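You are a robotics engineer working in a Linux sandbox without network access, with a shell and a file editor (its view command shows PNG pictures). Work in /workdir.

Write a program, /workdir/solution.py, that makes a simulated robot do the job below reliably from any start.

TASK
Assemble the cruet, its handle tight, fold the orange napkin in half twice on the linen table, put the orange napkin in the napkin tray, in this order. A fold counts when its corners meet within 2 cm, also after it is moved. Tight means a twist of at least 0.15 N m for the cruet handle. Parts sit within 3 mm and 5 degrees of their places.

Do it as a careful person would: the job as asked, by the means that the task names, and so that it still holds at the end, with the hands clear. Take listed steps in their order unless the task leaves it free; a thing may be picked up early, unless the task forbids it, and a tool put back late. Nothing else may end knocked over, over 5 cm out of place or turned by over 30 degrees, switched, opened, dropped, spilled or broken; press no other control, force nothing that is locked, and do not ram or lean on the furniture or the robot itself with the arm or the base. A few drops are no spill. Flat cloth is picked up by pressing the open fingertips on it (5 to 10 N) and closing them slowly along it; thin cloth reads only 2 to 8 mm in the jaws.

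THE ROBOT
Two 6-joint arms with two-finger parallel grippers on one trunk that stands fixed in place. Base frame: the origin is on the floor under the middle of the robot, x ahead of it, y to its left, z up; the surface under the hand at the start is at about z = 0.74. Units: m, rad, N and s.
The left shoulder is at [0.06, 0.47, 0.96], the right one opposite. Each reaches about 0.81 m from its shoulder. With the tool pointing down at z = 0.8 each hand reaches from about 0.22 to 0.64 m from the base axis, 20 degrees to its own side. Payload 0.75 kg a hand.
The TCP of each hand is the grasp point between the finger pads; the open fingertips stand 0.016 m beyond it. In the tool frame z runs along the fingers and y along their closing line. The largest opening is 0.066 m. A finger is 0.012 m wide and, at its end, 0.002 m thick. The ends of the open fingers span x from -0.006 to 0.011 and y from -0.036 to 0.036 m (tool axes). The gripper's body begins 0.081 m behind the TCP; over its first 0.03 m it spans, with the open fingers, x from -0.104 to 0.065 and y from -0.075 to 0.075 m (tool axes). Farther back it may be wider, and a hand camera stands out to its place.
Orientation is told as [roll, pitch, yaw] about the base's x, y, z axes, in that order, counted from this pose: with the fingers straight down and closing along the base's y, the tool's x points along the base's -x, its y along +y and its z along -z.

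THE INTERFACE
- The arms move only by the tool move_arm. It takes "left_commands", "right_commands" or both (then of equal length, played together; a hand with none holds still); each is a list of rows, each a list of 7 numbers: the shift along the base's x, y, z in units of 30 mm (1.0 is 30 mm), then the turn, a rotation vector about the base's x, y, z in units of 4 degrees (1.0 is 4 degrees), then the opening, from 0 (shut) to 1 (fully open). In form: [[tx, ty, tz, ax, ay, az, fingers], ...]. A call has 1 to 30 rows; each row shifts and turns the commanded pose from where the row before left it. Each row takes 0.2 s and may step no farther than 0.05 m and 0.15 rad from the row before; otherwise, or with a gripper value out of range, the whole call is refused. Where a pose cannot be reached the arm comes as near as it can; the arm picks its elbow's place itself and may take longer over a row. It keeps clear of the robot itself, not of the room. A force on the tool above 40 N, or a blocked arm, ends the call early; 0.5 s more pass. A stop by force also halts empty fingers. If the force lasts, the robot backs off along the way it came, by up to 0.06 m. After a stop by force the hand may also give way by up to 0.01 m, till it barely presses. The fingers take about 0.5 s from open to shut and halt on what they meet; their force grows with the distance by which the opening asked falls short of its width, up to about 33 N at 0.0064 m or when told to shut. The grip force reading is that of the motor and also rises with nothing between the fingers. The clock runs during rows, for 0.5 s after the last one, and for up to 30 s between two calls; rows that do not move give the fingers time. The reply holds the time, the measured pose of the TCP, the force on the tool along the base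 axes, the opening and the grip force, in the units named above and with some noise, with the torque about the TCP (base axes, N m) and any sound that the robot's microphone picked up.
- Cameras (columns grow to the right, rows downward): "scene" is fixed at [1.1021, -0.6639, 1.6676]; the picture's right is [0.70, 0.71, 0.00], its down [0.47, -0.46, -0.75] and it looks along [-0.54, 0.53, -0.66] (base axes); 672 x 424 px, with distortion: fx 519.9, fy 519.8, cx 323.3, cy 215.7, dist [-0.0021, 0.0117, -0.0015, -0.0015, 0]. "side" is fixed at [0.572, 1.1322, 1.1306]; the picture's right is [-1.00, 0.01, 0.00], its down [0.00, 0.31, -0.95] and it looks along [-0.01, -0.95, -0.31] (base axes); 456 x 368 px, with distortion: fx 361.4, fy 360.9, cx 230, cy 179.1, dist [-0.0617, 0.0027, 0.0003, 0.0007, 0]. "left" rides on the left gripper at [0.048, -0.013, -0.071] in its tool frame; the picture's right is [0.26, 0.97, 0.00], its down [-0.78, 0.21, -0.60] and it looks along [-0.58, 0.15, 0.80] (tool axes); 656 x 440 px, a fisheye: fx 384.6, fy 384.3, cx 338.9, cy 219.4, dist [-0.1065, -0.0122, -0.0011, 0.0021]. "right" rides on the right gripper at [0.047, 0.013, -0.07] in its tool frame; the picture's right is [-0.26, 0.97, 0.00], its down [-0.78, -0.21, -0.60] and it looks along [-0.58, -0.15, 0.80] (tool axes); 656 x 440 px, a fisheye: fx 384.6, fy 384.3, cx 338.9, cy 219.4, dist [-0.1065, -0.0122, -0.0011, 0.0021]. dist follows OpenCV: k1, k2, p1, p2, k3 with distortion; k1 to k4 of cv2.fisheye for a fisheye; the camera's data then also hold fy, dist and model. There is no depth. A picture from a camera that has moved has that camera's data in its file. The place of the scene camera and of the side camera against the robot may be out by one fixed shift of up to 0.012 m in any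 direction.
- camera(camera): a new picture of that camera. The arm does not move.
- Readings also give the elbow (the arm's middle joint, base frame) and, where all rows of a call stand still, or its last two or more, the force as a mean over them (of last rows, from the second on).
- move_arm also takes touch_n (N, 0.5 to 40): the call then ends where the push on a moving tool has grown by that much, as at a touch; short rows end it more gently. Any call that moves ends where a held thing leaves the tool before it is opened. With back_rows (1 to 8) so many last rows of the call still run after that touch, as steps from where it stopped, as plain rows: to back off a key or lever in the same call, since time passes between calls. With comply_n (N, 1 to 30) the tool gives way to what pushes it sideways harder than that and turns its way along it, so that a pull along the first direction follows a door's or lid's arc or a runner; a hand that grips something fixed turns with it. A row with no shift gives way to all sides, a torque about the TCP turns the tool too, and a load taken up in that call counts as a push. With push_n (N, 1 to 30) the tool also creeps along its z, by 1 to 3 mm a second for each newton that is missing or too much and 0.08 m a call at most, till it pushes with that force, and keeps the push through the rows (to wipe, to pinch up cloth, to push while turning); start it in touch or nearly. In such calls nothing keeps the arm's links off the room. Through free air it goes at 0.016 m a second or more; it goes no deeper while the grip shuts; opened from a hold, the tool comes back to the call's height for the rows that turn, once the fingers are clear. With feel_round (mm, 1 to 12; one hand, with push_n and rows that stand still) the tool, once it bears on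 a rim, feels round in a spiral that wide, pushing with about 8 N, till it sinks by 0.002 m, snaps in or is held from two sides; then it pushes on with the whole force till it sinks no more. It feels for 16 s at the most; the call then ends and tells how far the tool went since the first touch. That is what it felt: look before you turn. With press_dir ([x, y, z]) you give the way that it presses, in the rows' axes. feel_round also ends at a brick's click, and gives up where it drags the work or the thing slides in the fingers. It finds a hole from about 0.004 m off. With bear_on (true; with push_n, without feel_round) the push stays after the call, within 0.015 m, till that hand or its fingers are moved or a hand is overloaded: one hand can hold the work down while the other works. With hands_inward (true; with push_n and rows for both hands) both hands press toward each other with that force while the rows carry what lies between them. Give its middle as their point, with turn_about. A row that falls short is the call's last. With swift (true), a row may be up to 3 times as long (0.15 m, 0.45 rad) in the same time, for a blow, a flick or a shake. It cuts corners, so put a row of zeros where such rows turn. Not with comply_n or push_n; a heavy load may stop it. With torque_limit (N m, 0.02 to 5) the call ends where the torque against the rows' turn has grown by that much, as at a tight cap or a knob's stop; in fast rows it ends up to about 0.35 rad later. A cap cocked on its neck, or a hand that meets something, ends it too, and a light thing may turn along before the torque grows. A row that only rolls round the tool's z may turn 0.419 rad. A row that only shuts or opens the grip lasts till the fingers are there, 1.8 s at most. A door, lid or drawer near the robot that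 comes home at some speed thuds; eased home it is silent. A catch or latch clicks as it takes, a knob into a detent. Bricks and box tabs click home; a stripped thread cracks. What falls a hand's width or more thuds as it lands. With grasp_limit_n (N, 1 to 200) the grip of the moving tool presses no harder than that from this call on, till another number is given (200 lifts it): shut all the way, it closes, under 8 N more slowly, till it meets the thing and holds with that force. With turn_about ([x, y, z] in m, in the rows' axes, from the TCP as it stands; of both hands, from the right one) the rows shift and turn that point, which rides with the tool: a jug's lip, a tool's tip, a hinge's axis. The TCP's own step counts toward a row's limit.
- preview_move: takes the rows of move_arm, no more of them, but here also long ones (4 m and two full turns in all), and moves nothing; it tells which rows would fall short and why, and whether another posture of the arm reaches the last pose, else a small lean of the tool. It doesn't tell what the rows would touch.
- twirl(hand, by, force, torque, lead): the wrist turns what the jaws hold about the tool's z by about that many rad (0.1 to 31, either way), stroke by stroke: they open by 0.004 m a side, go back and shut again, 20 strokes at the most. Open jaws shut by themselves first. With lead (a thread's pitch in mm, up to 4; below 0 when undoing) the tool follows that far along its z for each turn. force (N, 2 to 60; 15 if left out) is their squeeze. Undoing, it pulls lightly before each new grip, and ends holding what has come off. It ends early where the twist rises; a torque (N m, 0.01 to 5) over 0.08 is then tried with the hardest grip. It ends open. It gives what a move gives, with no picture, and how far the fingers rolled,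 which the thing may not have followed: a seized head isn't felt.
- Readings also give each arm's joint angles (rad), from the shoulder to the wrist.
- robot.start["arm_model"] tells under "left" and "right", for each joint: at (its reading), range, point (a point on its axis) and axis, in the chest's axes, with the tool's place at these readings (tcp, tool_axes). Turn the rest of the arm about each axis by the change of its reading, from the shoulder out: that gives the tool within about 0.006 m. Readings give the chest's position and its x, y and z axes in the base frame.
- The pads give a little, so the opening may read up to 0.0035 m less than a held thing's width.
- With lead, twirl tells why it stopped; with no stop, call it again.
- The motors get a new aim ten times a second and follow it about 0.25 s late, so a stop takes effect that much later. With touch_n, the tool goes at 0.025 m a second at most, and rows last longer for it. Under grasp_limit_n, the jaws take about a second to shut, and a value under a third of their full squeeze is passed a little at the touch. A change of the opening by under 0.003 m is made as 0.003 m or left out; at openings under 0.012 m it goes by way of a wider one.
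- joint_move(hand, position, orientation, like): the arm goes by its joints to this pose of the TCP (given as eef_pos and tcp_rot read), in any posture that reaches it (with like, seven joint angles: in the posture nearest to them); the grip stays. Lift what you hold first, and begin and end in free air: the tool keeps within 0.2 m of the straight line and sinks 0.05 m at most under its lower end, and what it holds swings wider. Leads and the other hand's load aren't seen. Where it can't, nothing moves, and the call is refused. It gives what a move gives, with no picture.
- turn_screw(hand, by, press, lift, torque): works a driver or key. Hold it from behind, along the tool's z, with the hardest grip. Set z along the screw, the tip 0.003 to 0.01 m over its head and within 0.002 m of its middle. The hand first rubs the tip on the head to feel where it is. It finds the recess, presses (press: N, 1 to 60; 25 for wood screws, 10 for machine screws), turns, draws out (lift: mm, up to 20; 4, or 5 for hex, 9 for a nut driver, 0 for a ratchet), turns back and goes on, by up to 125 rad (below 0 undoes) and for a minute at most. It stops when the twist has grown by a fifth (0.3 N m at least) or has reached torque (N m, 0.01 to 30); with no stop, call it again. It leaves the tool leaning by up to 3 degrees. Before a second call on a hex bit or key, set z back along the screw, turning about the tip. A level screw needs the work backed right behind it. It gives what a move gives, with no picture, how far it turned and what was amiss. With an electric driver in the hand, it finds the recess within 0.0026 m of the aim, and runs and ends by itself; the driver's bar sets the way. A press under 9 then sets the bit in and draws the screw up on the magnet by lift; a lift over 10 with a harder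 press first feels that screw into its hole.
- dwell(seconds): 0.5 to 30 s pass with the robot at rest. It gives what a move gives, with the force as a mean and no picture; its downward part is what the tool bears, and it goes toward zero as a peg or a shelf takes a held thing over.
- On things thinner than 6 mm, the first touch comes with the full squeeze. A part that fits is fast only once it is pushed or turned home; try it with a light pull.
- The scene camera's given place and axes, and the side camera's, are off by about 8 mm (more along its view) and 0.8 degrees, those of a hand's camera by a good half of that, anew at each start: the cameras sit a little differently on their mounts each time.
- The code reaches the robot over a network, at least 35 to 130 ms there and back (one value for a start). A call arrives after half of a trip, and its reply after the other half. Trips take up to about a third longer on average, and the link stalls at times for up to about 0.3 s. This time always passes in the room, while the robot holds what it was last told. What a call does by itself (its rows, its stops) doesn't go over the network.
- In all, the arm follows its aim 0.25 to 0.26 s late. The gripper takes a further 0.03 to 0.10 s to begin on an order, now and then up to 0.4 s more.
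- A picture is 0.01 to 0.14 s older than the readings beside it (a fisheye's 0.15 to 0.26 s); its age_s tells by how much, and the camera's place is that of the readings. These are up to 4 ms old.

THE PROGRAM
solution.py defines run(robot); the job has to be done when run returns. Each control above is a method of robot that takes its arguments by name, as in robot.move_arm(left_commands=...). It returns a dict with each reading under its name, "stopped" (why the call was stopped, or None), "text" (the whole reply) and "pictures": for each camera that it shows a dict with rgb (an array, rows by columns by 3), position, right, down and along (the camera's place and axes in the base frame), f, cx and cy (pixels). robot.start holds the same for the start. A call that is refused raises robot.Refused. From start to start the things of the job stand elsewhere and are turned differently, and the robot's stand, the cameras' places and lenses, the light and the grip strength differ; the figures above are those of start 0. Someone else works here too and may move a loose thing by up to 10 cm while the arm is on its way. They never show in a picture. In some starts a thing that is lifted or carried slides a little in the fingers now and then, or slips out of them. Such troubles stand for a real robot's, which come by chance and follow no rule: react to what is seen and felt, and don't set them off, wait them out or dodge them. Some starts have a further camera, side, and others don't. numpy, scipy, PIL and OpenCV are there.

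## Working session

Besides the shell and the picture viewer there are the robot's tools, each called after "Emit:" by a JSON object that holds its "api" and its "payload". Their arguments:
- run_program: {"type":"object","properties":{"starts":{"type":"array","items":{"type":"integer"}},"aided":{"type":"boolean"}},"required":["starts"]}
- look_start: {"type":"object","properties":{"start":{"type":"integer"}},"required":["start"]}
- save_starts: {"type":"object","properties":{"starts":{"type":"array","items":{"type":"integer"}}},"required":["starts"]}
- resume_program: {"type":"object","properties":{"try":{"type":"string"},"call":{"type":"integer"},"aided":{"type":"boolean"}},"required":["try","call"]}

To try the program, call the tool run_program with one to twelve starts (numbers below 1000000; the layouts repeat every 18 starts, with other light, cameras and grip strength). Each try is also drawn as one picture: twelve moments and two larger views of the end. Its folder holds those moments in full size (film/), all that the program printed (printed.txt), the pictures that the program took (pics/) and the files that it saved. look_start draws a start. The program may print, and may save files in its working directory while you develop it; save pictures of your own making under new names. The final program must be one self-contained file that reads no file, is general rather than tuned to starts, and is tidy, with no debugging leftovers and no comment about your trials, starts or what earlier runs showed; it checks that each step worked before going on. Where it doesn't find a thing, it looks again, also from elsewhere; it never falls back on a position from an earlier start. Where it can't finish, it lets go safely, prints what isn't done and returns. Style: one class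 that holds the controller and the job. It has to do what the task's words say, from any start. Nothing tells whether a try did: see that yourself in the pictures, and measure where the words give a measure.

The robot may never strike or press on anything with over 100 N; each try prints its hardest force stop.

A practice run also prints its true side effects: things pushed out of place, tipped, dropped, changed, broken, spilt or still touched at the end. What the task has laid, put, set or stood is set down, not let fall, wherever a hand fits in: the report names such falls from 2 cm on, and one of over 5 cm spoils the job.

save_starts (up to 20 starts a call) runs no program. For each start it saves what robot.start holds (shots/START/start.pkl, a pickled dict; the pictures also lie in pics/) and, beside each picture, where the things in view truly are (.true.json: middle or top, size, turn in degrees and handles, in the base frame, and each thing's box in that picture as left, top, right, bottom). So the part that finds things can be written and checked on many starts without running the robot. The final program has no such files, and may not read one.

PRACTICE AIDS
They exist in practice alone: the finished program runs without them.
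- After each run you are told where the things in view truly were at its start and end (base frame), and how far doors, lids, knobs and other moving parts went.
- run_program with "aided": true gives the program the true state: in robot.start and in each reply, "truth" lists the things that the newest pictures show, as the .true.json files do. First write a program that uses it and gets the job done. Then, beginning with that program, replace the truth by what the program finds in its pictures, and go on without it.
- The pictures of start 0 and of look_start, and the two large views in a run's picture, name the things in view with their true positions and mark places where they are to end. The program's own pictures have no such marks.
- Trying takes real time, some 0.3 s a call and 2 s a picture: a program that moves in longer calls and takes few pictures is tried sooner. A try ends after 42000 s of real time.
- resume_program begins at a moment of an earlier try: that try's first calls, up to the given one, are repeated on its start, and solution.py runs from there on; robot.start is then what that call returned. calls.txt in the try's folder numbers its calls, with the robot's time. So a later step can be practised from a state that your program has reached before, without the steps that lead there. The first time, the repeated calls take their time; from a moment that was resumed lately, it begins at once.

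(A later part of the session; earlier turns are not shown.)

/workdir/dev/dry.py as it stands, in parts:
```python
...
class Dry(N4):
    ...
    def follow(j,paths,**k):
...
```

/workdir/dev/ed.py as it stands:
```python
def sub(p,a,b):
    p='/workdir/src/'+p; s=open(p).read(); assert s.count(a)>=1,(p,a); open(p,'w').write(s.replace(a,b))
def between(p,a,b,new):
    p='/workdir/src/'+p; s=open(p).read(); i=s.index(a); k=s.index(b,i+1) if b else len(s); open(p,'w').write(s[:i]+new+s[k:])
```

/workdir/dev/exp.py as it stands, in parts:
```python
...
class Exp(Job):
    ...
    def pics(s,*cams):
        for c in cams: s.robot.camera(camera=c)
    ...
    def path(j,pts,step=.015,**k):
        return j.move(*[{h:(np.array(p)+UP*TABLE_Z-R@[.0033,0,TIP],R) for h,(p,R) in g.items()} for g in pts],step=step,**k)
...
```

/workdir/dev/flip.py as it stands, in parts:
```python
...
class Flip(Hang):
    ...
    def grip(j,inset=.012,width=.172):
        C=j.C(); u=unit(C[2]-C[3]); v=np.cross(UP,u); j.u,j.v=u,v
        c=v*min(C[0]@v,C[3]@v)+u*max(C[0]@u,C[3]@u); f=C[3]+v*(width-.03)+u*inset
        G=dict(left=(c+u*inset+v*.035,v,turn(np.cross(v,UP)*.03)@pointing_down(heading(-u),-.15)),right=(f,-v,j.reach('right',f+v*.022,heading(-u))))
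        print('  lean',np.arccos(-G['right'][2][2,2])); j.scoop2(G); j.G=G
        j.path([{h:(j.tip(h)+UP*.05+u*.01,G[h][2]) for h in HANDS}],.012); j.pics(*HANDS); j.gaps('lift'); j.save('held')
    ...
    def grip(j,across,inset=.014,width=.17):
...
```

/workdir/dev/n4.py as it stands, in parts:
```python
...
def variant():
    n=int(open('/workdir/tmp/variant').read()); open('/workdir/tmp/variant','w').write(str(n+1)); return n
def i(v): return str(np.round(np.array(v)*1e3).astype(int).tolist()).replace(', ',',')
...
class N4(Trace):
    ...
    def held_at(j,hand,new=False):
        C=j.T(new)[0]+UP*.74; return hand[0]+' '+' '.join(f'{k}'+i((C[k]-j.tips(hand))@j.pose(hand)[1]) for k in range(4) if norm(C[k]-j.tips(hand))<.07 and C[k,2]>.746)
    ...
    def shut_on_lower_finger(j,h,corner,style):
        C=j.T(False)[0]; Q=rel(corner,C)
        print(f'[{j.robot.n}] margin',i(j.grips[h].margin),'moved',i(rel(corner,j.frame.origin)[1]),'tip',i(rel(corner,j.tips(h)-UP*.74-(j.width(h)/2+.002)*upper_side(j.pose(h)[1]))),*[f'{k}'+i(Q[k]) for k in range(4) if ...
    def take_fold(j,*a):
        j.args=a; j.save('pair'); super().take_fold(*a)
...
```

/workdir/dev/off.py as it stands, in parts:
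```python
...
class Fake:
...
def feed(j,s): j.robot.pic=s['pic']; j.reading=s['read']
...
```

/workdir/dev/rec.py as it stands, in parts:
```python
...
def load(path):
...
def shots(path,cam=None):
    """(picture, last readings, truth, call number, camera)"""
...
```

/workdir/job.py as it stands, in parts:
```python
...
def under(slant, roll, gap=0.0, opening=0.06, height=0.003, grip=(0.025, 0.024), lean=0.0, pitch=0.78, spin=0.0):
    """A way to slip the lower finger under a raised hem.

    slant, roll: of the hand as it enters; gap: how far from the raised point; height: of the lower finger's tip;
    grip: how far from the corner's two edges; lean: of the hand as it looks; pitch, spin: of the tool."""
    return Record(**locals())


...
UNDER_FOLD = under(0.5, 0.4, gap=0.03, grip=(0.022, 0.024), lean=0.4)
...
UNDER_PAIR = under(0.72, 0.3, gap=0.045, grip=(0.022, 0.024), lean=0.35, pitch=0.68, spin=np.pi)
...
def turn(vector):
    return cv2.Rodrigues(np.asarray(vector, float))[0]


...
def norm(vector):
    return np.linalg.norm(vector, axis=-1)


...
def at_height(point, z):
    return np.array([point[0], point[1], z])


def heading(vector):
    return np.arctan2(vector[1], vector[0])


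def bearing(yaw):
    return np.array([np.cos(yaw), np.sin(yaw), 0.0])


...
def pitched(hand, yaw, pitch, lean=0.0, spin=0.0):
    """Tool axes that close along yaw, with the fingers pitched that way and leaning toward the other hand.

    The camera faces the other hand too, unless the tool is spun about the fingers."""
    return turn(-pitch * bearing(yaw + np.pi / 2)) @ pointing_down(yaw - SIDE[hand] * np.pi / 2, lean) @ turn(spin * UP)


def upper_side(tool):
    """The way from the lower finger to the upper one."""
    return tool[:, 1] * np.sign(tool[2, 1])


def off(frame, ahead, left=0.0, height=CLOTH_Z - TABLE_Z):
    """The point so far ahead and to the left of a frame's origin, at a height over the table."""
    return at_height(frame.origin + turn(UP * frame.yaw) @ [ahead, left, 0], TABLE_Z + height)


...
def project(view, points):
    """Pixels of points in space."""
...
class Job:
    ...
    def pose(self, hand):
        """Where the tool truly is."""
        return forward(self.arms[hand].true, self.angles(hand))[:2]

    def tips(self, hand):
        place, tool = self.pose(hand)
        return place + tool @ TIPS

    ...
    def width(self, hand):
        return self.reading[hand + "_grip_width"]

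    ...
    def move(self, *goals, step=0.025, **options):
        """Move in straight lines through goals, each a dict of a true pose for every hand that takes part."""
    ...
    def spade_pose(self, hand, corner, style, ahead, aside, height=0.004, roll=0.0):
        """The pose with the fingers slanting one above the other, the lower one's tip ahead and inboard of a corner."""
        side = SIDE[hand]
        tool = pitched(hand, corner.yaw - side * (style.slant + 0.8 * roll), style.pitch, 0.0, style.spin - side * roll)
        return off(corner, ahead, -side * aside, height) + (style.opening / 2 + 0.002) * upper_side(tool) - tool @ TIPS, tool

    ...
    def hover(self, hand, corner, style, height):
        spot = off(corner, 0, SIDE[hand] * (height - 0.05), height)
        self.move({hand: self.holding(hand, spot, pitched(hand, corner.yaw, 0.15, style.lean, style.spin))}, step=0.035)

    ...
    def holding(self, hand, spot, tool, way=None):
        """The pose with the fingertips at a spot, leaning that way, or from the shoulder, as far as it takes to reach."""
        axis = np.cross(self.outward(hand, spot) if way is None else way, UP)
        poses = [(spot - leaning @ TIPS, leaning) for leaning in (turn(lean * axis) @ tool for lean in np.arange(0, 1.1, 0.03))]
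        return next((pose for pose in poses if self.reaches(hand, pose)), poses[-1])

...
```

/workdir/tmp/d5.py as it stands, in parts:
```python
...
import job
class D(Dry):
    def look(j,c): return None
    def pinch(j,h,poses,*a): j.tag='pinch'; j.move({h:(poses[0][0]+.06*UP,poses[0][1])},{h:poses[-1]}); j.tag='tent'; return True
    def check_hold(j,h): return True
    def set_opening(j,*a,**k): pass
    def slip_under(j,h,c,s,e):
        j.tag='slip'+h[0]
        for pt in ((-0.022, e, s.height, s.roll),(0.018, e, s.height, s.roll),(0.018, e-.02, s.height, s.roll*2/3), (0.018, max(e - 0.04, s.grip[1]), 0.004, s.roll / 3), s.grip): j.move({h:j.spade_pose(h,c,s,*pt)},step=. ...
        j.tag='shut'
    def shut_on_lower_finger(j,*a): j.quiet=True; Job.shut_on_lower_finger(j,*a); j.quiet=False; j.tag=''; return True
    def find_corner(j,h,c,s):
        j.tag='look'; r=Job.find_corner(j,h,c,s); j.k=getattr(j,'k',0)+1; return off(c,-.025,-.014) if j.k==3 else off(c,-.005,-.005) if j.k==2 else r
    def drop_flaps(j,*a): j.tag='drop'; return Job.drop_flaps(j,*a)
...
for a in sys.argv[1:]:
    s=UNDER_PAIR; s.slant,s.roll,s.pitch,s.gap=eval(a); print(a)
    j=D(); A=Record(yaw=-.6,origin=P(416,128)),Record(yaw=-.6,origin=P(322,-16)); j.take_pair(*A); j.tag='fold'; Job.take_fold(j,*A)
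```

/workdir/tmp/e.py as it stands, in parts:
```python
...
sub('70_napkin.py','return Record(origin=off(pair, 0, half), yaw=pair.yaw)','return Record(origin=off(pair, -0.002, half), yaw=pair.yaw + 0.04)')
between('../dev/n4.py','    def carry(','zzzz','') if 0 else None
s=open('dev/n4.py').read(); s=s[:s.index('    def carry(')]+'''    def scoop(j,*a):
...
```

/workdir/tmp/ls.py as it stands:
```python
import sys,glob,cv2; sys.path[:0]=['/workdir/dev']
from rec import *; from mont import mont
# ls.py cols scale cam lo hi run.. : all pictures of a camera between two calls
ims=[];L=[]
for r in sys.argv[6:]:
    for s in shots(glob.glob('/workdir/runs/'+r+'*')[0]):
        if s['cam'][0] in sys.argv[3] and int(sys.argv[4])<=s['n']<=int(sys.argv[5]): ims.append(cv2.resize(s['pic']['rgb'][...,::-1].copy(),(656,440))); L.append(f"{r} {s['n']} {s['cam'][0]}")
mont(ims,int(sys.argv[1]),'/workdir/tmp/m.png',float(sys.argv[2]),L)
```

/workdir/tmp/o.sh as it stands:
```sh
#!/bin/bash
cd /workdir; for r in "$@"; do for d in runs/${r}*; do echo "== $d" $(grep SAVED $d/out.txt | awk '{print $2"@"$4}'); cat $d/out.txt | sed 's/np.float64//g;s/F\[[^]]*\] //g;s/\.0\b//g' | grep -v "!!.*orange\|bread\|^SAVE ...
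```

```bash
cd /workdir
echo 0 > tmp/variant; cat > solution.py <<'E'
import sys; sys.path[:0]=['/workdir/dev']
from n4 import *
class X(N4):
    def take_corner(j,hand,corner,raised,style):
        place = j.find_corner(hand, corner, style)
        corner = Record(origin=place, yaw=heading(raised - place) + SIDE[hand] * np.pi / 2)
        entry=norm((raised - place)[:2]) - .04; H=[.012,.02][j.v]
        j.arms[hand].opening = style.opening
        goals = [{hand: j.spade_pose(hand, corner, style, *point)} for point in (
            (-0.025, entry - 0.008, 0.035, style.roll), (-0.025, entry, .005, style.roll), (0.0, entry, .005, style.roll),(0.018, entry, H, style.roll))]
        j.move(*goals[:2]); j.move(*goals[2:],step=.01); j.pics('left','right')
        (place, tool), openings = goals[-1][hand], np.linspace(style.opening, 0, 7)
        j.follow({hand: [(place + (opening - openings[0]) / 2 * upper_side(tool), tool) for opening in openings]},rest=8, openings=openings,grasp_limit_n=2)
        j.sh('shut',['left']); j.pics('left'); print(j.held_at('right',True),norm(j.tips('left')-j.tips('right')))
        S=Record(**{**vars(style),'opening':0})
        for a in (entry-.03,.024):
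            j.move({hand:j.spade_pose(hand,corner,S,.02,a,H)},step=.008); j.sh('slid',['left']); j.pics('left'); print(j.held_at('right',True),norm(j.tips('left')-j.tips('right')))
        j.pics('right')
def run(robot):
    v=variant(); j=X(robot,'125_start15/pair'); j.v=v
    try: j.take_fold(*j.args)
    except Unfinished as e: print(e)
E
```

```text
(no output)
```

Emit:
{"api": "resume_program", "payload": {"try": "125_start15", "call": 343, "aided": true}}

```text
start 15: the program ran to its end; ended at 612 s after 20 calls; force stops 0; side effects: dinner napkin is still touched; picture: runs/129_start15/film.png
truly, at the start (base frame, m): salt pot middle [0.355, -0.272, 0.775], turned -90.0 degrees; pepper pot middle [0.355, -0.342, 0.775], turned -90.0 degrees; oregano pot middle [0.433, -0.45, 0.775], turned -90.0 degrees; mustard pot middle [0.352, -0.418, 0.775], turned -90.0 degrees; cruet column middle [0.5, -0.45, 0.771], turned -90.0 degrees; cruet handle middle [0.55, -0.42, 0.764], turned -90.0 degrees; orange napkin middle [0.427, -0.006, 0.741], its own corners [[0.242, 0.166, 0.741], [0.259, -0.19, 0.741], [0.61, -0.173, 0.741], [0.594, 0.173, 0.741]], 98% lying open; linen table top [0.545, -0.02, 0.74], turned -90.0 degrees; napkin tray top [0.445, 0.32, 0.745], turned -90.0 degrees; cruet tray middle [0.445, -0.36, 0.746], turned -90.0 degrees; cruet stand middle [0.489, -0.324, 0.783], turned -90.0 degrees; napkin tray middle [0.445, 0.32, 0.755], turned -90.0 degrees
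truly, at the end (base frame, m): salt pot middle [0.518, -0.355, 0.787], turned -154.0 degrees; pepper pot middle [0.522, -0.289, 0.787], turned -114.0 degrees; oregano pot middle [0.456, -0.286, 0.787], turned -109.0 degrees; mustard pot middle [0.453, -0.352, 0.787], turned -68.0 degrees; cruet column middle [0.487, -0.321, 0.783], turned -98.0 degrees; cruet handle middle [0.487, -0.321, 0.831], turned -62.0 degrees; orange napkin middle [0.471, -0.021, 0.748], its own corners [[0.32, -0.029, 0.796], [0.568, -0.184, 0.742], [0.567, -0.188, 0.741], [0.32, -0.029, 0.791]], 45% lying open; linen table top [0.545, -0.02, 0.74], turned -90.0 degrees; napkin tray top [0.445, 0.32, 0.745], turned -90.0 degrees; napkin tray middle [0.445, 0.32, 0.755], turned -90.0 degrees; cruet stand middle [0.487, -0.321, 0.783], turned -94.0 degrees; cruet tray middle [0.445, -0.359, 0.746], turned -90.0 degrees
```

```bash
cd /workdir; tmp/o.sh 129 | grep -v drop; python3 tmp/ls.py 3 .65 lr 350 400 129
```

```text
== runs/129_start15 pair@343
[349] fit 1.12 moved [-25,-14] 250 true
[354] shut t 605.2  L [0.364 0.042 0.769] w0.003 g2.7
r 0[12,-2,-38] 3[12,2,-36] 0.04687469262381117
[357] slid t 608.1  L [0.365 0.055 0.777] w0.004 g4.5
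r 0[9,-1,-38] 3[11,2,-35] 0.056077807291051725
[360] slid t 611.1  L [0.377 0.09  0.773] w0.0035 g4.6
r 0[8,-1,-38] 3[11,2,-35] 0.09326523898515492
```

View /workdir/tmp/m.png

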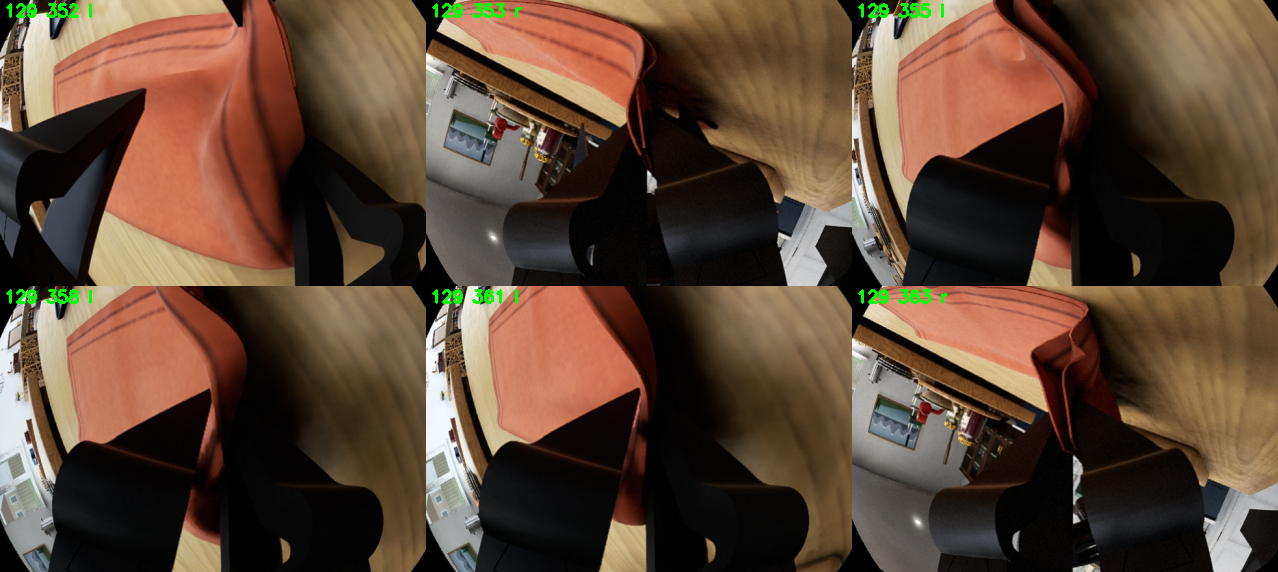

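```bash
cd /workdir
cat >> dev/n4.py <<'E'
class Prop:
    P=(0,.4,.7,.022,.024,.035)   # extra yaw, pitch, lean, ahead, left, height
    def propping(j,corner,style,P=None):
        y,p,l,*at=P or j.P
        return j.holding('right',off(corner,*at),turn(l*bearing(corner.yaw))@pitched('right',corner.yaw+style.slant+y,p))
    def take_fold(j,fold,pair):
        poses = {"left": j.holding("left", off(fold, 0.015, -0.055, 0.04), j.pose("left")[1])}
        j.move({"right": j.propping(pair, UNDER_FOLD,(*j.P[:4],.02,j.P[5])), **poses}, step=0.01)
        j.drop_flaps(poses, bearing(fold.yaw + np.pi / 2), 0.05)
        j.move({"right": j.propping(pair, UNDER_FOLD)}, step=0.01)
        fold = Record(origin=off(fold, -0.015, -0.03), yaw=fold.yaw+.1)
        j.take_corner("left", fold, off(pair, j.P[3]-.018, j.P[4]), UNDER_PAIR)
E
sed -e 's/^class D(Dry)/class D(Prop,Dry)/;s/s=UNDER_PAIR; s.slant,s.roll,s.pitch,s.gap=eval(a)/D.P=eval(a)/;s/Job.take_fold(j,/Prop.take_fold(j,/;s/off(c,-.025,-.014)/off(c,-.01,-.008)/' tmp/d5.py > tmp/d6.py
for P in 0,.4,.7,.022,-.006,.035 .35,.6,.35,.022,-.006,.035 .5,.75,0,.022,-.006,.035 .3,.75,.2,.022,-.006,.035; do python3 tmp/d6.py $P | awk 'NR==1||/^fold +r/||/^drop +r/||(/slipl/&&n++<2)'; done
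```

```text
0,.4,.7,.022,-.006,.035
fold    r q5  0.60 lim  0.36(j1) over   0 x 202 z  24 tray 123 cruet 192 gap  71 [-2.   0.6  1.7] 
drop    r q5  0.61 lim  0.56(j1) over   0 x 187 z  30 tray 210 cruet 185 gap 140 [-2.   0.6  1.8] 
slipl   l q5  0.27 lim  0.58(j1) over   0 x 245 z  45 tray  54 cruet 289 gap  23 [1.5 0.3 0.1] 
slipl   l q5  0.28 lim  0.51(j1) over   0 x 253 z  45 tray  69 cruet 259 gap  26 [1.2 0.3 0.3] 
.35,.6,.35,.022,-.006,.035
fold    r q5  0.58 lim  0.36(j1) over   0 x 196 z  25 tray 125 cruet 206 gap  74 [-1.7  0.6  1. ] 
drop    r q5  0.59 lim  0.56(j1) over   0 x 181 z  33 tray 199 cruet 200 gap 152 [-1.8  0.6  1.2] 
slipl   l q5  0.27 lim  0.58(j1) over   0 x 245 z  45 tray  54 cruet 289 gap  17 [1.5 0.3 0.1] 
slipl   l q5  0.28 lim  0.51(j1) over   0 x 253 z  45 tray  69 cruet 259 gap  22 [1.2 0.3 0.3] 
.5,.75,0,.022,-.006,.035
fold    r q5  0.54 lim  0.36(j1) over   0 x 199 z  28 tray 124 cruet 213 gap  70 [-1.3  0.5  0.4] 
drop    r q5  0.54 lim  0.57(j1) over   0 x 185 z  55 tray 185 cruet 205 gap 128 [-1.4  0.5  0.5] 
slipl   l q5  0.27 lim  0.58(j1) over   0 x 245 z  45 tray  54 cruet 289 gap  14 [1.5 0.3 0.1] 
slipl   l q5  0.28 lim  0.51(j1) over   0 x 253 z  45 tray  69 cruet 259 gap  19 [1.2 0.3 0.3] 
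.3,.75,.2,.022,-.006,.035
fold    r q5  0.70 lim  0.36(j1) over   0 x 194 z  25 tray 126 cruet 219 gap  74 [-1.5  0.7  0.9] 
drop    r q5  0.70 lim  0.52(j1) over   0 x 179 z  33 tray 183 cruet 213 gap 146 [-1.6  0.7  1. ] 
slipl   l q5  0.27 lim  0.58(j1) over   0 x 245 z  45 tray  54 cruet 289 gap   9 [1.5 0.3 0.1] 
slipl   l q5  0.28 lim  0.51(j1) over   0 x 253 z  45 tray  69 cruet 259 gap  14 [1.2 0.3 0.3] 
```

```bash
cd /workdir && echo 0 > tmp/variant; cat > solution.py <<'E'
import sys; sys.path[:0]=['/workdir/dev']
from n4 import *
class X(Prop,N4):
    def slip_under(j,hand,corner,style,entry):
        j.arms[hand].opening = style.opening; print('entry',entry)
        goals = [{hand: j.spade_pose(hand, corner, style, *point)} for point in (
            (-0.02, entry - 0.008, 0.035, style.roll), (-0.022, entry, style.height, style.roll),
            (0.018, entry, style.height, style.roll), (0.018, max(entry-.04,style.grip[1]), 0.004, style.roll / 3), style.grip)]
        j.move(*goals[:2]); j.pics('left'); j.move(goals[2],step=.01); j.pics('left'); j.move(*goals[3:],step=.01)
    def grip_corner(j,h,c,s):
        j.pics('left'); j.grips[h]=Record(margin=.024,spin=s.spin); j.shut_on_lower_finger(h,c,s); j.pics('left')
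def run(robot):
    v=variant(); j=X(robot,'125_start15/pair'); j.P=[(0,.4,.7,.022,-.006,.035),(.35,.6,.35,.022,-.006,.035),(.5,.75,0,.022,-.006,.04)][v]
    try: j.take_fold(*j.args)
    except Unfinished as e: print(e)
E
```

```text
(no output)
```

Emit:
{"api": "resume_program", "payload": {"try": "125_start15", "call": 343, "aided": true}}

```text
start 15: the program ran to its end; ended at 608 s after 16 calls; force stops 0; side effects: dinner napkin is still touched; picture: runs/130_start15/film.png
truly, at the start (base frame, m): salt pot middle [0.355, -0.272, 0.775], turned -90.0 degrees; pepper pot middle [0.355, -0.342, 0.775], turned -90.0 degrees; oregano pot middle [0.433, -0.45, 0.775], turned -90.0 degrees; mustard pot middle [0.352, -0.418, 0.775], turned -90.0 degrees; cruet column middle [0.5, -0.45, 0.771], turned -90.0 degrees; cruet handle middle [0.55, -0.42, 0.764], turned -90.0 degrees; orange napkin middle [0.427, -0.006, 0.741], its own corners [[0.242, 0.166, 0.741], [0.259, -0.19, 0.741], [0.61, -0.173, 0.741], [0.594, 0.173, 0.741]], 98% lying open; linen table top [0.545, -0.02, 0.74], turned -90.0 degrees; napkin tray top [0.445, 0.32, 0.745], turned -90.0 degrees; cruet tray middle [0.445, -0.36, 0.746], turned -90.0 degrees; cruet stand middle [0.489, -0.324, 0.783], turned -90.0 degrees; napkin tray middle [0.445, 0.32, 0.755], turned -90.0 degrees
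truly, at the end (base frame, m): salt pot middle [0.518, -0.355, 0.787], turned -154.0 degrees; pepper pot middle [0.522, -0.289, 0.787], turned -114.0 degrees; oregano pot middle [0.456, -0.286, 0.787], turned -109.0 degrees; mustard pot middle [0.453, -0.352, 0.787], turned -68.0 degrees; cruet column middle [0.487, -0.321, 0.783], turned -98.0 degrees; cruet handle middle [0.487, -0.321, 0.831], turned -62.0 degrees; orange napkin middle [0.478, -0.048, 0.747], its own corners [[0.304, -0.057, 0.794], [0.601, -0.197, 0.742], [0.598, -0.201, 0.741], [0.305, -0.057, 0.791]], 47% lying open; linen table top [0.545, -0.02, 0.74], turned -90.0 degrees; napkin tray top [0.445, 0.32, 0.745], turned -90.0 degrees; napkin tray middle [0.445, 0.32, 0.755], turned -90.0 degrees; cruet stand middle [0.487, -0.321, 0.783], turned -94.0 degrees; cruet tray middle [0.445, -0.359, 0.746], turned -90.0 degrees
```

Emit:
{"api": "resume_program", "payload": {"try": "125_start15", "call": 343, "aided": true}}

```text
start 15: the program ran to its end; ended at 608 s after 16 calls; force stops 0; side effects: dinner napkin is still touched; picture: runs/131_start15/film.png
truly, at the start (base frame, m): salt pot middle [0.355, -0.272, 0.775], turned -90.0 degrees; pepper pot middle [0.355, -0.342, 0.775], turned -90.0 degrees; oregano pot middle [0.433, -0.45, 0.775], turned -90.0 degrees; mustard pot middle [0.352, -0.418, 0.775], turned -90.0 degrees; cruet column middle [0.5, -0.45, 0.771], turned -90.0 degrees; cruet handle middle [0.55, -0.42, 0.764], turned -90.0 degrees; orange napkin middle [0.427, -0.006, 0.741], its own corners [[0.242, 0.166, 0.741], [0.259, -0.19, 0.741], [0.61, -0.173, 0.741], [0.594, 0.173, 0.741]], 98% lying open; linen table top [0.545, -0.02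, 0.74], turned -90.0 degrees; napkin tray top [0.445, 0.32, 0.745], turned -90.0 degrees; cruet tray middle [0.445, -0.36, 0.746], turned -90.0 degrees; cruet stand middle [0.489, -0.324, 0.783], turned -90.0 degrees; napkin tray middle [0.445, 0.32, 0.755], turned -90.0 degrees
truly, at the end (base frame, m): salt pot middle [0.518, -0.355, 0.787], turned -154.0 degrees; pepper pot middle [0.522, -0.289, 0.787], turned -114.0 degrees; oregano pot middle [0.456, -0.286, 0.787], turned -109.0 degrees; mustard pot middle [0.453, -0.352, 0.787], turned -68.0 degrees; cruet column middle [0.487, -0.321, 0.783], turned -98.0 degrees; cruet handle middle [0.487, -0.321, 0.831], turned -62.0 degrees; orange napkin middle [0.467, -0.039, 0.746], its own corners [[0.306, -0.059, 0.799], [0.59, -0.186, 0.742], [0.59, -0.191, 0.741], [0.307, -0.057, 0.796]], 47% lying open; linen table top [0.545, -0.02, 0.74], turned -90.0 degrees; napkin tray top [0.445, 0.32, 0.745], turned -90.0 degrees; napkin tray middle [0.445, 0.32, 0.755], turned -90.0 degrees; cruet stand middle [0.487, -0.321, 0.783], turned -94.0 degrees; cruet tray middle [0.445, -0.359, 0.746], turned -90.0 degrees
```

Emit:
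{"api": "resume_program", "payload": {"try": "125_start15", "call": 343, "aided": true}}

```text
start 15: the program ran to its end; ended at 608 s after 16 calls; force stops 0; side effects: dinner napkin is still touched; picture: runs/132_start15/film.png
truly, at the start (base frame, m): salt pot middle [0.355, -0.272, 0.775], turned -90.0 degrees; pepper pot middle [0.355, -0.342, 0.775], turned -90.0 degrees; oregano pot middle [0.433, -0.45, 0.775], turned -90.0 degrees; mustard pot middle [0.352, -0.418, 0.775], turned -90.0 degrees; cruet column middle [0.5, -0.45, 0.771], turned -90.0 degrees; cruet handle middle [0.55, -0.42, 0.764], turned -90.0 degrees; orange napkin middle [0.427, -0.006, 0.741], its own corners [[0.242, 0.166, 0.741], [0.259, -0.19, 0.741], [0.61, -0.173, 0.741], [0.594, 0.173, 0.741]], 98% lying open; linen table top [0.545, -0.02, 0.74], turned -90.0 degrees; napkin tray top [0.445, 0.32, 0.745], turned -90.0 degrees; cruet tray middle [0.445, -0.36, 0.746], turned -90.0 degrees; cruet stand middle [0.489, -0.324, 0.783], turned -90.0 degrees; napkin tray middle [0.445, 0.32, 0.755], turned -90.0 degrees
truly, at the end (base frame, m): salt pot middle [0.518, -0.355, 0.787], turned -154.0 degrees; pepper pot middle [0.522, -0.289, 0.787], turned -114.0 degrees; oregano pot middle [0.456, -0.286, 0.787], turned -109.0 degrees; mustard pot middle [0.453, -0.352, 0.787], turned -68.0 degrees; cruet column middle [0.487, -0.321, 0.783], turned -98.0 degrees; cruet handle middle [0.487, -0.321, 0.831], turned -62.0 degrees; orange napkin middle [0.465, -0.04, 0.746], its own corners [[0.308, -0.055, 0.809], [0.588, -0.187, 0.742], [0.589, -0.192, 0.741], [0.31, -0.054, 0.806]], 47% lying open; linen table top [0.545, -0.02, 0.74], turned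 -90.0 degrees; napkin tray top [0.445, 0.32, 0.745], turned -90.0 degrees; napkin tray middle [0.445, 0.32, 0.755], turned -90.0 degrees; cruet stand middle [0.487, -0.321, 0.783], turned -94.0 degrees; cruet tray middle [0.445, -0.359, 0.746], turned -90.0 degrees
```

```bash
cd /workdir; tmp/o.sh 130 131 132 | grep -v drop; python3 tmp/ls.py 4 .52 l 351 400 130 131 132
```

```text
== runs/130_start15
[350] fit 1.00 moved [-29,-35] 225 true
entry 0.08018716704567531
[356] margin 24 moved 0 tip [21,-24,6]
[357] hold w[15,20] l 
== runs/131_start15
[350] fit 1.06 moved [-32,-31] 225 true
entry 0.08421639435329835
[356] margin 24 moved 0 tip [21,-22,5]
[357] hold w[25,20] l 
== runs/132_start15
[350] fit 1.05 moved [-35,-33] 225 true
entry 0.08358219149496728
[356] margin 24 moved 0 tip [21,-24,5]
[357] hold w[30,20] l 
```

View /workdir/tmp/m.png

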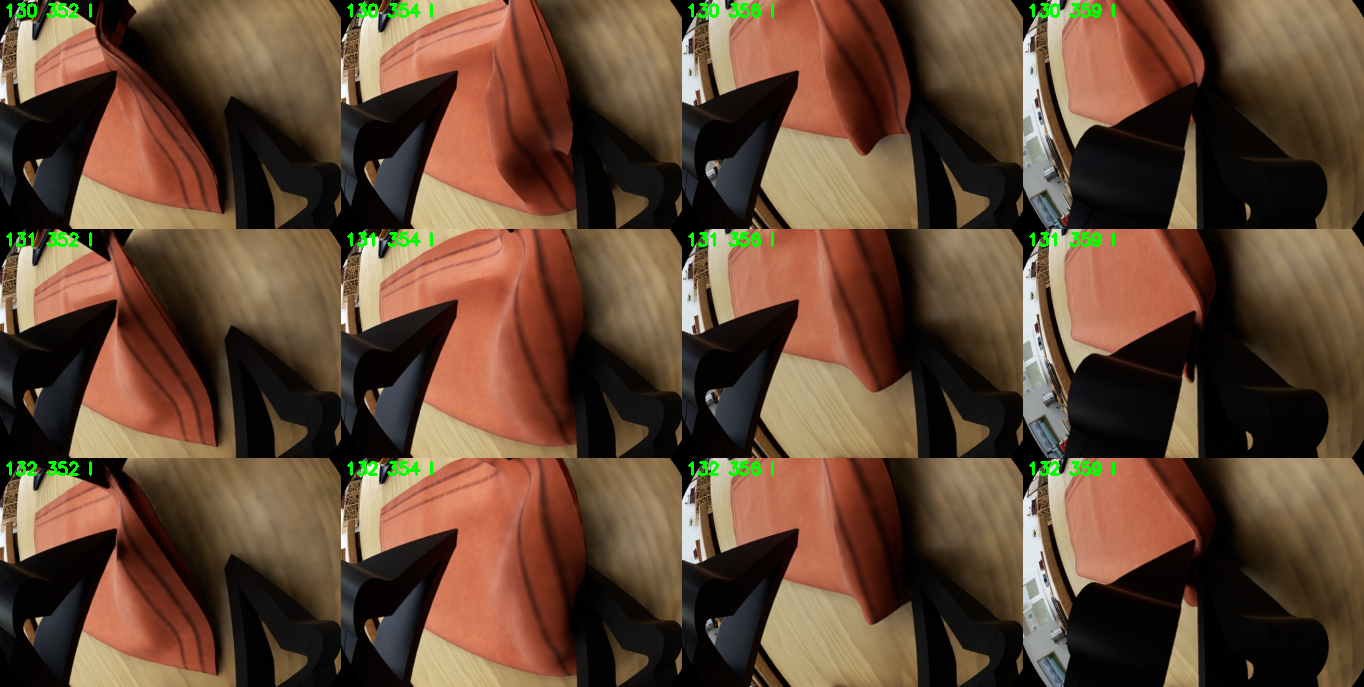

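```bash
cd /workdir && cat dev/rec.py | head -50; cat dev/off.py | head -30
```

```text
"""dev-only recorder around robot"""
import pickle, time, numpy as np
class Rec:
    def __init__(s,robot):
        s._r=robot; s.start=robot.start; s.Refused=robot.Refused; s.f=open('log.pkl','wb'); s.n=0
        s.truth=robot.start.get('truth'); s._d(('start',{},robot.start))
    def _d(s,x):
        pickle.dump(x,s.f); s.f.flush()
    def note(s,k,v=None): s._d(('note',{'k':k},v))
    def true(s,name):
        for t in s.truth or []:
            if t['name']==name and 'centre' in t: return t
    def __getattr__(s,name):
        fn=getattr(s._r,name)
        def call(**kw):
            r=fn(**kw); s.n+=1
            if r.get('truth'): s.truth=r['truth']
            q={k:v for k,v in r.items() if k!='arm_model'}; q['n']=s.n
            if q.get('pictures'):
                import cv2
                q['pictures']={c:dict(p,rgb=cv2.imencode('.png',p['rgb'])[1]) for c,p in q['pictures'].items()}
            s._d((name,kw,q)); return r
        return call
def load(path):
    import cv2,glob,os
    if isinstance(path,int): path=glob.glob(f'/workdir/runs/{path:03d}_*')[0]
    out=[]
    with open(os.path.join(path,'log.pkl'),'rb') as f:
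        while True:
            try: x=pickle.load(f)
            except Exception: break
            if x[0]!='note':
                for p in (x[2].get('pictures') or {}).values():
                    if p['rgb'].ndim<3: p['rgb']=cv2.imdecode(p['rgb'],1)
            out.append(x)
    return out
def shots(path,cam=None):
    """(picture, last readings, truth, call number, camera)"""
    last=None; out=[]
    for name,kw,r in load(path):
        if name=='note': continue
        if 't' in r and 'right_eef_pos' in r: last=r
        for c,p in (r.get('pictures') or {}).items():
            if cam is None or c==cam: out.append(dict(pic=p,read=last,truth=r.get('truth'),n=r.get('n',0),cam=c))
    return out
"""offline: Job fed from recorded pictures"""
import sys; sys.path[:0]=['/workdir/dev','/workdir']
from rec import *; from mont import *; from job import *; import job, json, time
np.set_printoptions(precision=1,suppress=True,linewidth=200,sign=' ',floatmode='fixed')
FULL=dict(column='cruet column',handle='cruet handle',mustard='mustard pot',oregano='oregano pot',pepper='pepper pot',salt='salt pot',stand='cruet stand')
class Fake:
    def __init__(s,start): s.start=start; s.pic=None
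    def camera(s,camera): return {'pictures':{camera:s.pic or s.start['pictures'][camera]}}
def feed(j,s): j.robot.pic=s['pic']; j.reading=s['read']
def tru(truth,name):
    for t in truth:
        if t['name']==FULL.get(name,name) and 'centre' in t: return t
def foot(truth,name):
    t=tru(truth,name); return at_height(t['centre'],t['foot_top_z'][0])
def overlay(view,items,k=1):
    im=cv2.resize(view.rgb[...,::-1].astype(np.uint8),None,fx=k,fy=k,interpolation=cv2.INTER_CUBIC)
    for shape,place,axes in items:
        P=outline(shape,(view.place-place)@axes)[0]
        for u in project(view,place+P@axes.T): cv2.circle(im,tuple(np.round(((u+.5)*k-.5)*8).astype(int)),5,(255,255,0),-1,cv2.LINE_AA,3)
    return im
```

```bash
cd /workdir && cat > dev/vw.py <<'E'
"""views of a recorded run"""
from off import *
import glob,pickle
def job_of(state):
    j=Job.__new__(Job); d=pickle.load(open(glob.glob('/workdir/runs/'+state+'.pkl')[0],'rb')); vars(j).update(d); j.robot=Fake(None); return j
def views_of(j,run,calls):
    S={s['n']:s for s in shots(glob.glob('/workdir/runs/'+run+'*')[0])}; out=[]
    for c in calls:
        feed(j,S[c]); v=j.look(S[c]['cam']); v.poses={h:j.pose(h) for h in HANDS}; v.w={h:j.width(h) for h in HANDS}; v.truth=S[c]['truth']; out.append(v)
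    return out
def draw(v,lines,k=1):
    im=cv2.resize(v.rgb[...,::-1].astype(np.uint8),None,fx=k,fy=k,interpolation=cv2.INTER_CUBIC); im=(255*(im/255)**.7).astype(np.uint8)
    for P,c in lines: cv2.polylines(im,[np.round(project(v,np.array(P))*k).astype(np.int32)],False,c,1,cv2.LINE_AA)
    return im
E
cat > tmp/v2.py <<'E'
import sys; sys.path[:0]=['/workdir/dev']
from vw import *
j=job_of('125_start15/pair'); V=views_of(j,'131',[350,352,354,356])
def low(v): p,R=v.poses['left']; return p+R@TIPS-v.w['left']/2*upper_side(R)
a,b,c=[low(v) for v in V[1:]]; p,R=V[1].poses['right']; r=p+R@TIPS; print(a*1e3,b*1e3,c*1e3,r*1e3)
m=at_height(a+(b-a)*22/40,.74)
L=[([a,b,c],(0,255,255)),([m,m+.03*UP],(255,255,0)),([r,at_height(r,.74)],(0,255,0))]+[([m+z*UP,m+z*UP+(b-a)*.1],(255,255,0)) for z in (0,.01,.02,.03)]
cv2.imwrite('/workdir/tmp/m.png',np.hstack([draw(V[0],L),draw(V[1],L)]))
E
python3 tmp/v2.py
```

```text
[ 307.8   27.1  742.2] [ 343.1   16.3  743.5] [ 361.3   75.7  745.9] [331.6 -35.1 777.5]
```

View /workdir/tmp/m.png

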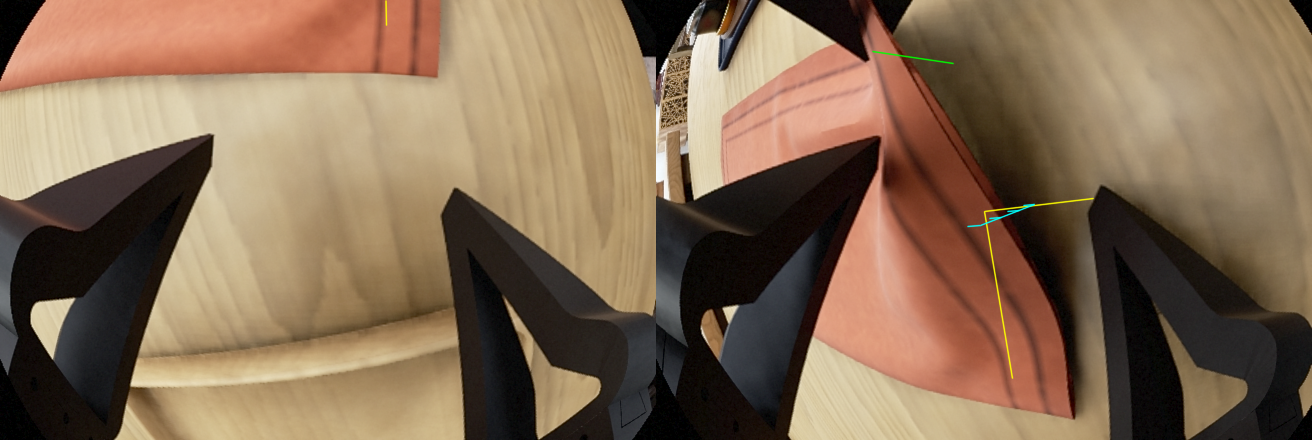

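```bash
cd /workdir
cat >> dev/n4.py <<'E'
class Hoist:
    P=(0,.1,.4,.045,.045,.085); A=(.3,.8,.72,.05)
    propping=Prop.propping
    def take_fold(j,fold,pair):
        poses = {"left": j.holding("left", off(fold, 0.015, -0.055, 0.04), j.pose("left")[1])}
        j.move({"right": j.propping(pair, UNDER_FOLD,(0,.5,.2,.025,.024,.03)), **poses}, step=0.01)
        j.drop_flaps(poses, bearing(fold.yaw + np.pi / 2), 0.05)
        fold = Record(origin=off(fold, -0.015, -0.04), yaw=fold.yaw+.1)
        j.hover('left',fold,UNDER_PAIR,.08)
        j.move({"right": j.propping(pair, UNDER_FOLD)}, step=0.01)
        raised=off(pair, j.P[3]-.018, j.P[4]); hand='left'
        place = j.find_corner(hand, fold, UNDER_PAIR)
        corner = Record(origin=place, yaw=heading(raised - place) + np.pi / 2); entry=norm((raised - place)[:2])-j.A[3]
        A=under(j.A[0],j.A[1],pitch=j.A[2],spin=np.pi); j.arms[hand].opening=.06; print('entry',i(entry),round(corner.yaw,2)); j.tag='slipl'
        G=[{hand:j.spade_pose(hand,corner,A,*p,A.roll)} for p in ((-.025,entry-.008,.035),(-.025,entry,.004),(.018,entry,.004))]
        j.move(*G[:2]); j.pics('left'); j.move(G[2],step=.01); j.pics('left'); j.move({hand:j.spade_pose(hand,corner,UNDER_PAIR,*UNDER_PAIR.grip)},step=.01); j.pics('left'); j.tag=''
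        j.grips[hand]=Record(margin=.024,spin=np.pi); j.shut_on_lower_finger(hand,corner,UNDER_PAIR); j.pics('left')
E
sed -e 's/Prop/Hoist/g;s/D.P=eval(a)/D.P,D.A=eval(a)/;s/^    def look/    def pics(j,*a): pass\n&/;s/off(c,-.01,-.008)/off(c,-.005,.0)/' tmp/d6.py > tmp/d7.py
for P in "(0,.1,.4,.045,.03,.07),(.3,.8,.72,.045)" "(0,.1,.4,.05,.04,.095),(.3,.8,.72,.055)" ; do python3 tmp/d7.py "$P" | awk 'NR==1||/^drop +r/||/slipl/'; done
```

```text
(0,.1,.4,.045,.03,.07),(.3,.8,.72,.045)
drop    r q5  0.52 lim  0.53(j1) over   0 x 220 z  75 tray 159 cruet 182 gap  58 [-0.2  0.5 -0.3] 
slipl   l q5  0.18 lim  0.60(j1) over   0 x 253 z  29 tray  20 cruet 305 gap  11 [ 2.2  0.2 -0. ] 
slipl   l q5  0.20 lim  0.53(j1) over   0 x 261 z  29 tray  22 cruet 286 gap  31 [1.7 0.2 0.5] 
slipl   l q5  0.05 lim  0.54(j1) over   0 x 294 z  37 tray  25 cruet 291 gap  33 [ 2.1  0.1 -0.6] 
(0,.1,.4,.05,.04,.095),(.3,.8,.72,.055)
drop    r q5  0.59 lim  0.52(j1) over   0 x 219 z  73 tray 156 cruet 190 gap  51 [-0.2  0.6 -0.3] 
slipl   l q5  0.15 lim  0.61(j3) over   0 x 256 z  29 tray   5 cruet 318 gap  30 [ 2.4  0.2 -0.2] 
slipl   l q5  0.18 lim  0.55(j1) over   0 x 264 z  29 tray   6 cruet 303 gap  55 [1.9 0.2 0.3] 
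slipl   l q5  0.03 lim -0.54(j3) over   0 x 295 z  37 tray  10 cruet 306 gap  49 [ 3.6  0.  -2. ] 
```

```bash
cd /workdir && python3 - <<'E'
import sys; sys.path[:0]=['dev']
from ed import *
sub('../dev/n4.py',"j.move({hand:j.spade_pose(hand,corner,UNDER_PAIR,*UNDER_PAIR.grip)},step=.01); j.pics('left'); j.tag=''","A.grip=(.02,.026,.004,A.roll); j.move({hand:j.spade_pose(hand,corner,A,*A.grip)},step=.01); j.pics('left'); j.tag=''")
sub('../dev/n4.py',"j.shut_on_lower_finger(hand,corner,UNDER_PAIR); j.pics('left')","j.shut_on_lower_finger(hand,corner,A); j.pics('left')")
E
for P in "(0,.1,.4,.035,.024,.07),(.4,.7,.7,.045)" "(0,.1,.4,.04,.024,.095),(.5,.7,.7,.055)" ; do python3 tmp/d7.py "$P" | awk 'NR==1||/slipl/'; done
echo 0 > tmp/variant; cat > solution.py <<'E'
import sys; sys.path[:0]=['/workdir/dev']
from n4 import *
class X(Hoist,N4): pass
def run(robot):
    v=variant(); j=X(robot,'125_start15/pair'); j.P,j.A=[((0,.1,.4,.035,.024,.07),(.4,.7,.7,.045)),((0,.1,.4,.04,.024,.095),(.5,.7,.7,.055))][v]
    try: j.take_fold(*j.args)
    except Unfinished as e: print(e)
E
```

```text
(0,.1,.4,.035,.024,.07),(.4,.7,.7,.045)
slipl   l q5  0.25 lim  0.60(j1) over   0 x 254 z  37 tray  27 cruet 304 gap   9 [1.8 0.2 0.2] 
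slipl   l q5  0.25 lim  0.52(j1) over   0 x 262 z  37 tray  29 cruet 280 gap  30 [1.4 0.3 0.6] 
slipl   l q5  0.29 lim  0.53(j1) over   0 x 298 z  37 tray   7 cruet 288 gap  41 [1.5 0.3 0.4] 
(0,.1,.4,.04,.024,.095),(.5,.7,.7,.055)
slipl   l q5  0.30 lim  0.59(j1) over   0 x 263 z  37 tray  24 cruet 307 gap  32 [1.6 0.3 0.3] 
slipl   l q5  0.31 lim  0.52(j1) over   0 x 271 z  37 tray  26 cruet 285 gap  51 [1.3 0.3 0.5] 
slipl   l q5  0.35 lim  0.53(j1) over   0 x 307 z  37 tray   7 cruet 293 gap  60 [1.4 0.4 0.4] 
```

Emit:
{"api": "resume_program", "payload": {"try": "125_start15", "call": 343, "aided": true}}

```text
start 15: the program ran to its end; ended at 608 s after 17 calls; force stops 0; side effects: dinner napkin is still touched; picture: runs/133_start15/film.png
truly, at the start (base frame, m): salt pot middle [0.355, -0.272, 0.775], turned -90.0 degrees; pepper pot middle [0.355, -0.342, 0.775], turned -90.0 degrees; oregano pot middle [0.433, -0.45, 0.775], turned -90.0 degrees; mustard pot middle [0.352, -0.418, 0.775], turned -90.0 degrees; cruet column middle [0.5, -0.45, 0.771], turned -90.0 degrees; cruet handle middle [0.55, -0.42, 0.764], turned -90.0 degrees; orange napkin middle [0.427, -0.006, 0.741], its own corners [[0.242, 0.166, 0.741], [0.259, -0.19, 0.741], [0.61, -0.173, 0.741], [0.594, 0.173, 0.741]], 98% lying open; linen table top [0.545, -0.02, 0.74], turned -90.0 degrees; napkin tray top [0.445, 0.32, 0.745], turned -90.0 degrees; cruet tray middle [0.445, -0.36, 0.746], turned -90.0 degrees; cruet stand middle [0.489, -0.324, 0.783], turned -90.0 degrees; napkin tray middle [0.445, 0.32, 0.755], turned -90.0 degrees
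truly, at the end (base frame, m): salt pot middle [0.518, -0.355, 0.787], turned -154.0 degrees; pepper pot middle [0.522, -0.289, 0.787], turned -114.0 degrees; oregano pot middle [0.456, -0.286, 0.787], turned -109.0 degrees; mustard pot middle [0.453, -0.352, 0.787], turned -68.0 degrees; cruet column middle [0.487, -0.321, 0.783], turned -98.0 degrees; cruet handle middle [0.487, -0.321, 0.831], turned -62.0 degrees; orange napkin middle [0.489, -0.043, 0.754], its own corners [[0.345, -0.042, 0.839], [0.593, -0.201, 0.742], [0.591, -0.205, 0.741], [0.343, -0.04, 0.837]], 44% lying open; linen table top [0.545, -0.02, 0.74], turned -90.0 degrees; napkin tray top [0.445, 0.32, 0.745], turned -90.0 degrees; napkin tray middle [0.445, 0.32, 0.755], turned -90.0 degrees; cruet stand middle [0.487, -0.321, 0.783], turned -94.0 degrees; cruet tray middle [0.445, -0.359, 0.746], turned -90.0 degrees
```

Emit:
{"api": "resume_program", "payload": {"try": "125_start15", "call": 343, "aided": true}}

```text
start 15: the program ran to its end; ended at 609 s after 17 calls; force stops 0; side effects: dinner napkin is still touched; picture: runs/134_start15/film.png
truly, at the start (base frame, m): salt pot middle [0.355, -0.272, 0.775], turned -90.0 degrees; pepper pot middle [0.355, -0.342, 0.775], turned -90.0 degrees; oregano pot middle [0.433, -0.45, 0.775], turned -90.0 degrees; mustard pot middle [0.352, -0.418, 0.775], turned -90.0 degrees; cruet column middle [0.5, -0.45, 0.771], turned -90.0 degrees; cruet handle middle [0.55, -0.42, 0.764], turned -90.0 degrees; orange napkin middle [0.427, -0.006, 0.741], its own corners [[0.242, 0.166, 0.741], [0.259, -0.19, 0.741], [0.61, -0.173, 0.741], [0.594, 0.173, 0.741]], 98% lying open; linen table top [0.545, -0.02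, 0.74], turned -90.0 degrees; napkin tray top [0.445, 0.32, 0.745], turned -90.0 degrees; cruet tray middle [0.445, -0.36, 0.746], turned -90.0 degrees; cruet stand middle [0.489, -0.324, 0.783], turned -90.0 degrees; napkin tray middle [0.445, 0.32, 0.755], turned -90.0 degrees
truly, at the end (base frame, m): salt pot middle [0.518, -0.355, 0.787], turned -154.0 degrees; pepper pot middle [0.522, -0.289, 0.787], turned -114.0 degrees; oregano pot middle [0.456, -0.286, 0.787], turned -109.0 degrees; mustard pot middle [0.453, -0.352, 0.787], turned -68.0 degrees; cruet column middle [0.487, -0.321, 0.783], turned -98.0 degrees; cruet handle middle [0.487, -0.321, 0.831], turned -62.0 degrees; orange napkin middle [0.479, -0.05, 0.761], its own corners [[0.35, -0.047, 0.864], [0.586, -0.195, 0.742], [0.584, -0.2, 0.741], [0.346, -0.046, 0.86]], 37% lying open; linen table top [0.545, -0.02, 0.74], turned -90.0 degrees; napkin tray top [0.445, 0.32, 0.745], turned -90.0 degrees; napkin tray middle [0.445, 0.32, 0.755], turned -90.0 degrees; cruet stand middle [0.487, -0.321, 0.783], turned -94.0 degrees; cruet tray middle [0.445, -0.359, 0.746], turned -90.0 degrees
```

```bash
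cd /workdir; tmp/o.sh 133 134 | grep -v drop; python3 tmp/ls.py 4 .52 l 352 400 133 134
```

```text
== runs/133_start15
[351] fit 1.07 moved [-9,-24] 350 true
entry 53 -0.2
[357] margin 24 moved 0 tip [19,-28,7]
[358] hold w[22,18] l 
== runs/134_start15
[351] fit 0.62 moved [55,-23] 500 true
entry 45 -0.81
[357] margin 24 moved 0 tip [20,-25,4]
[358] hold w[13,18] l 
```

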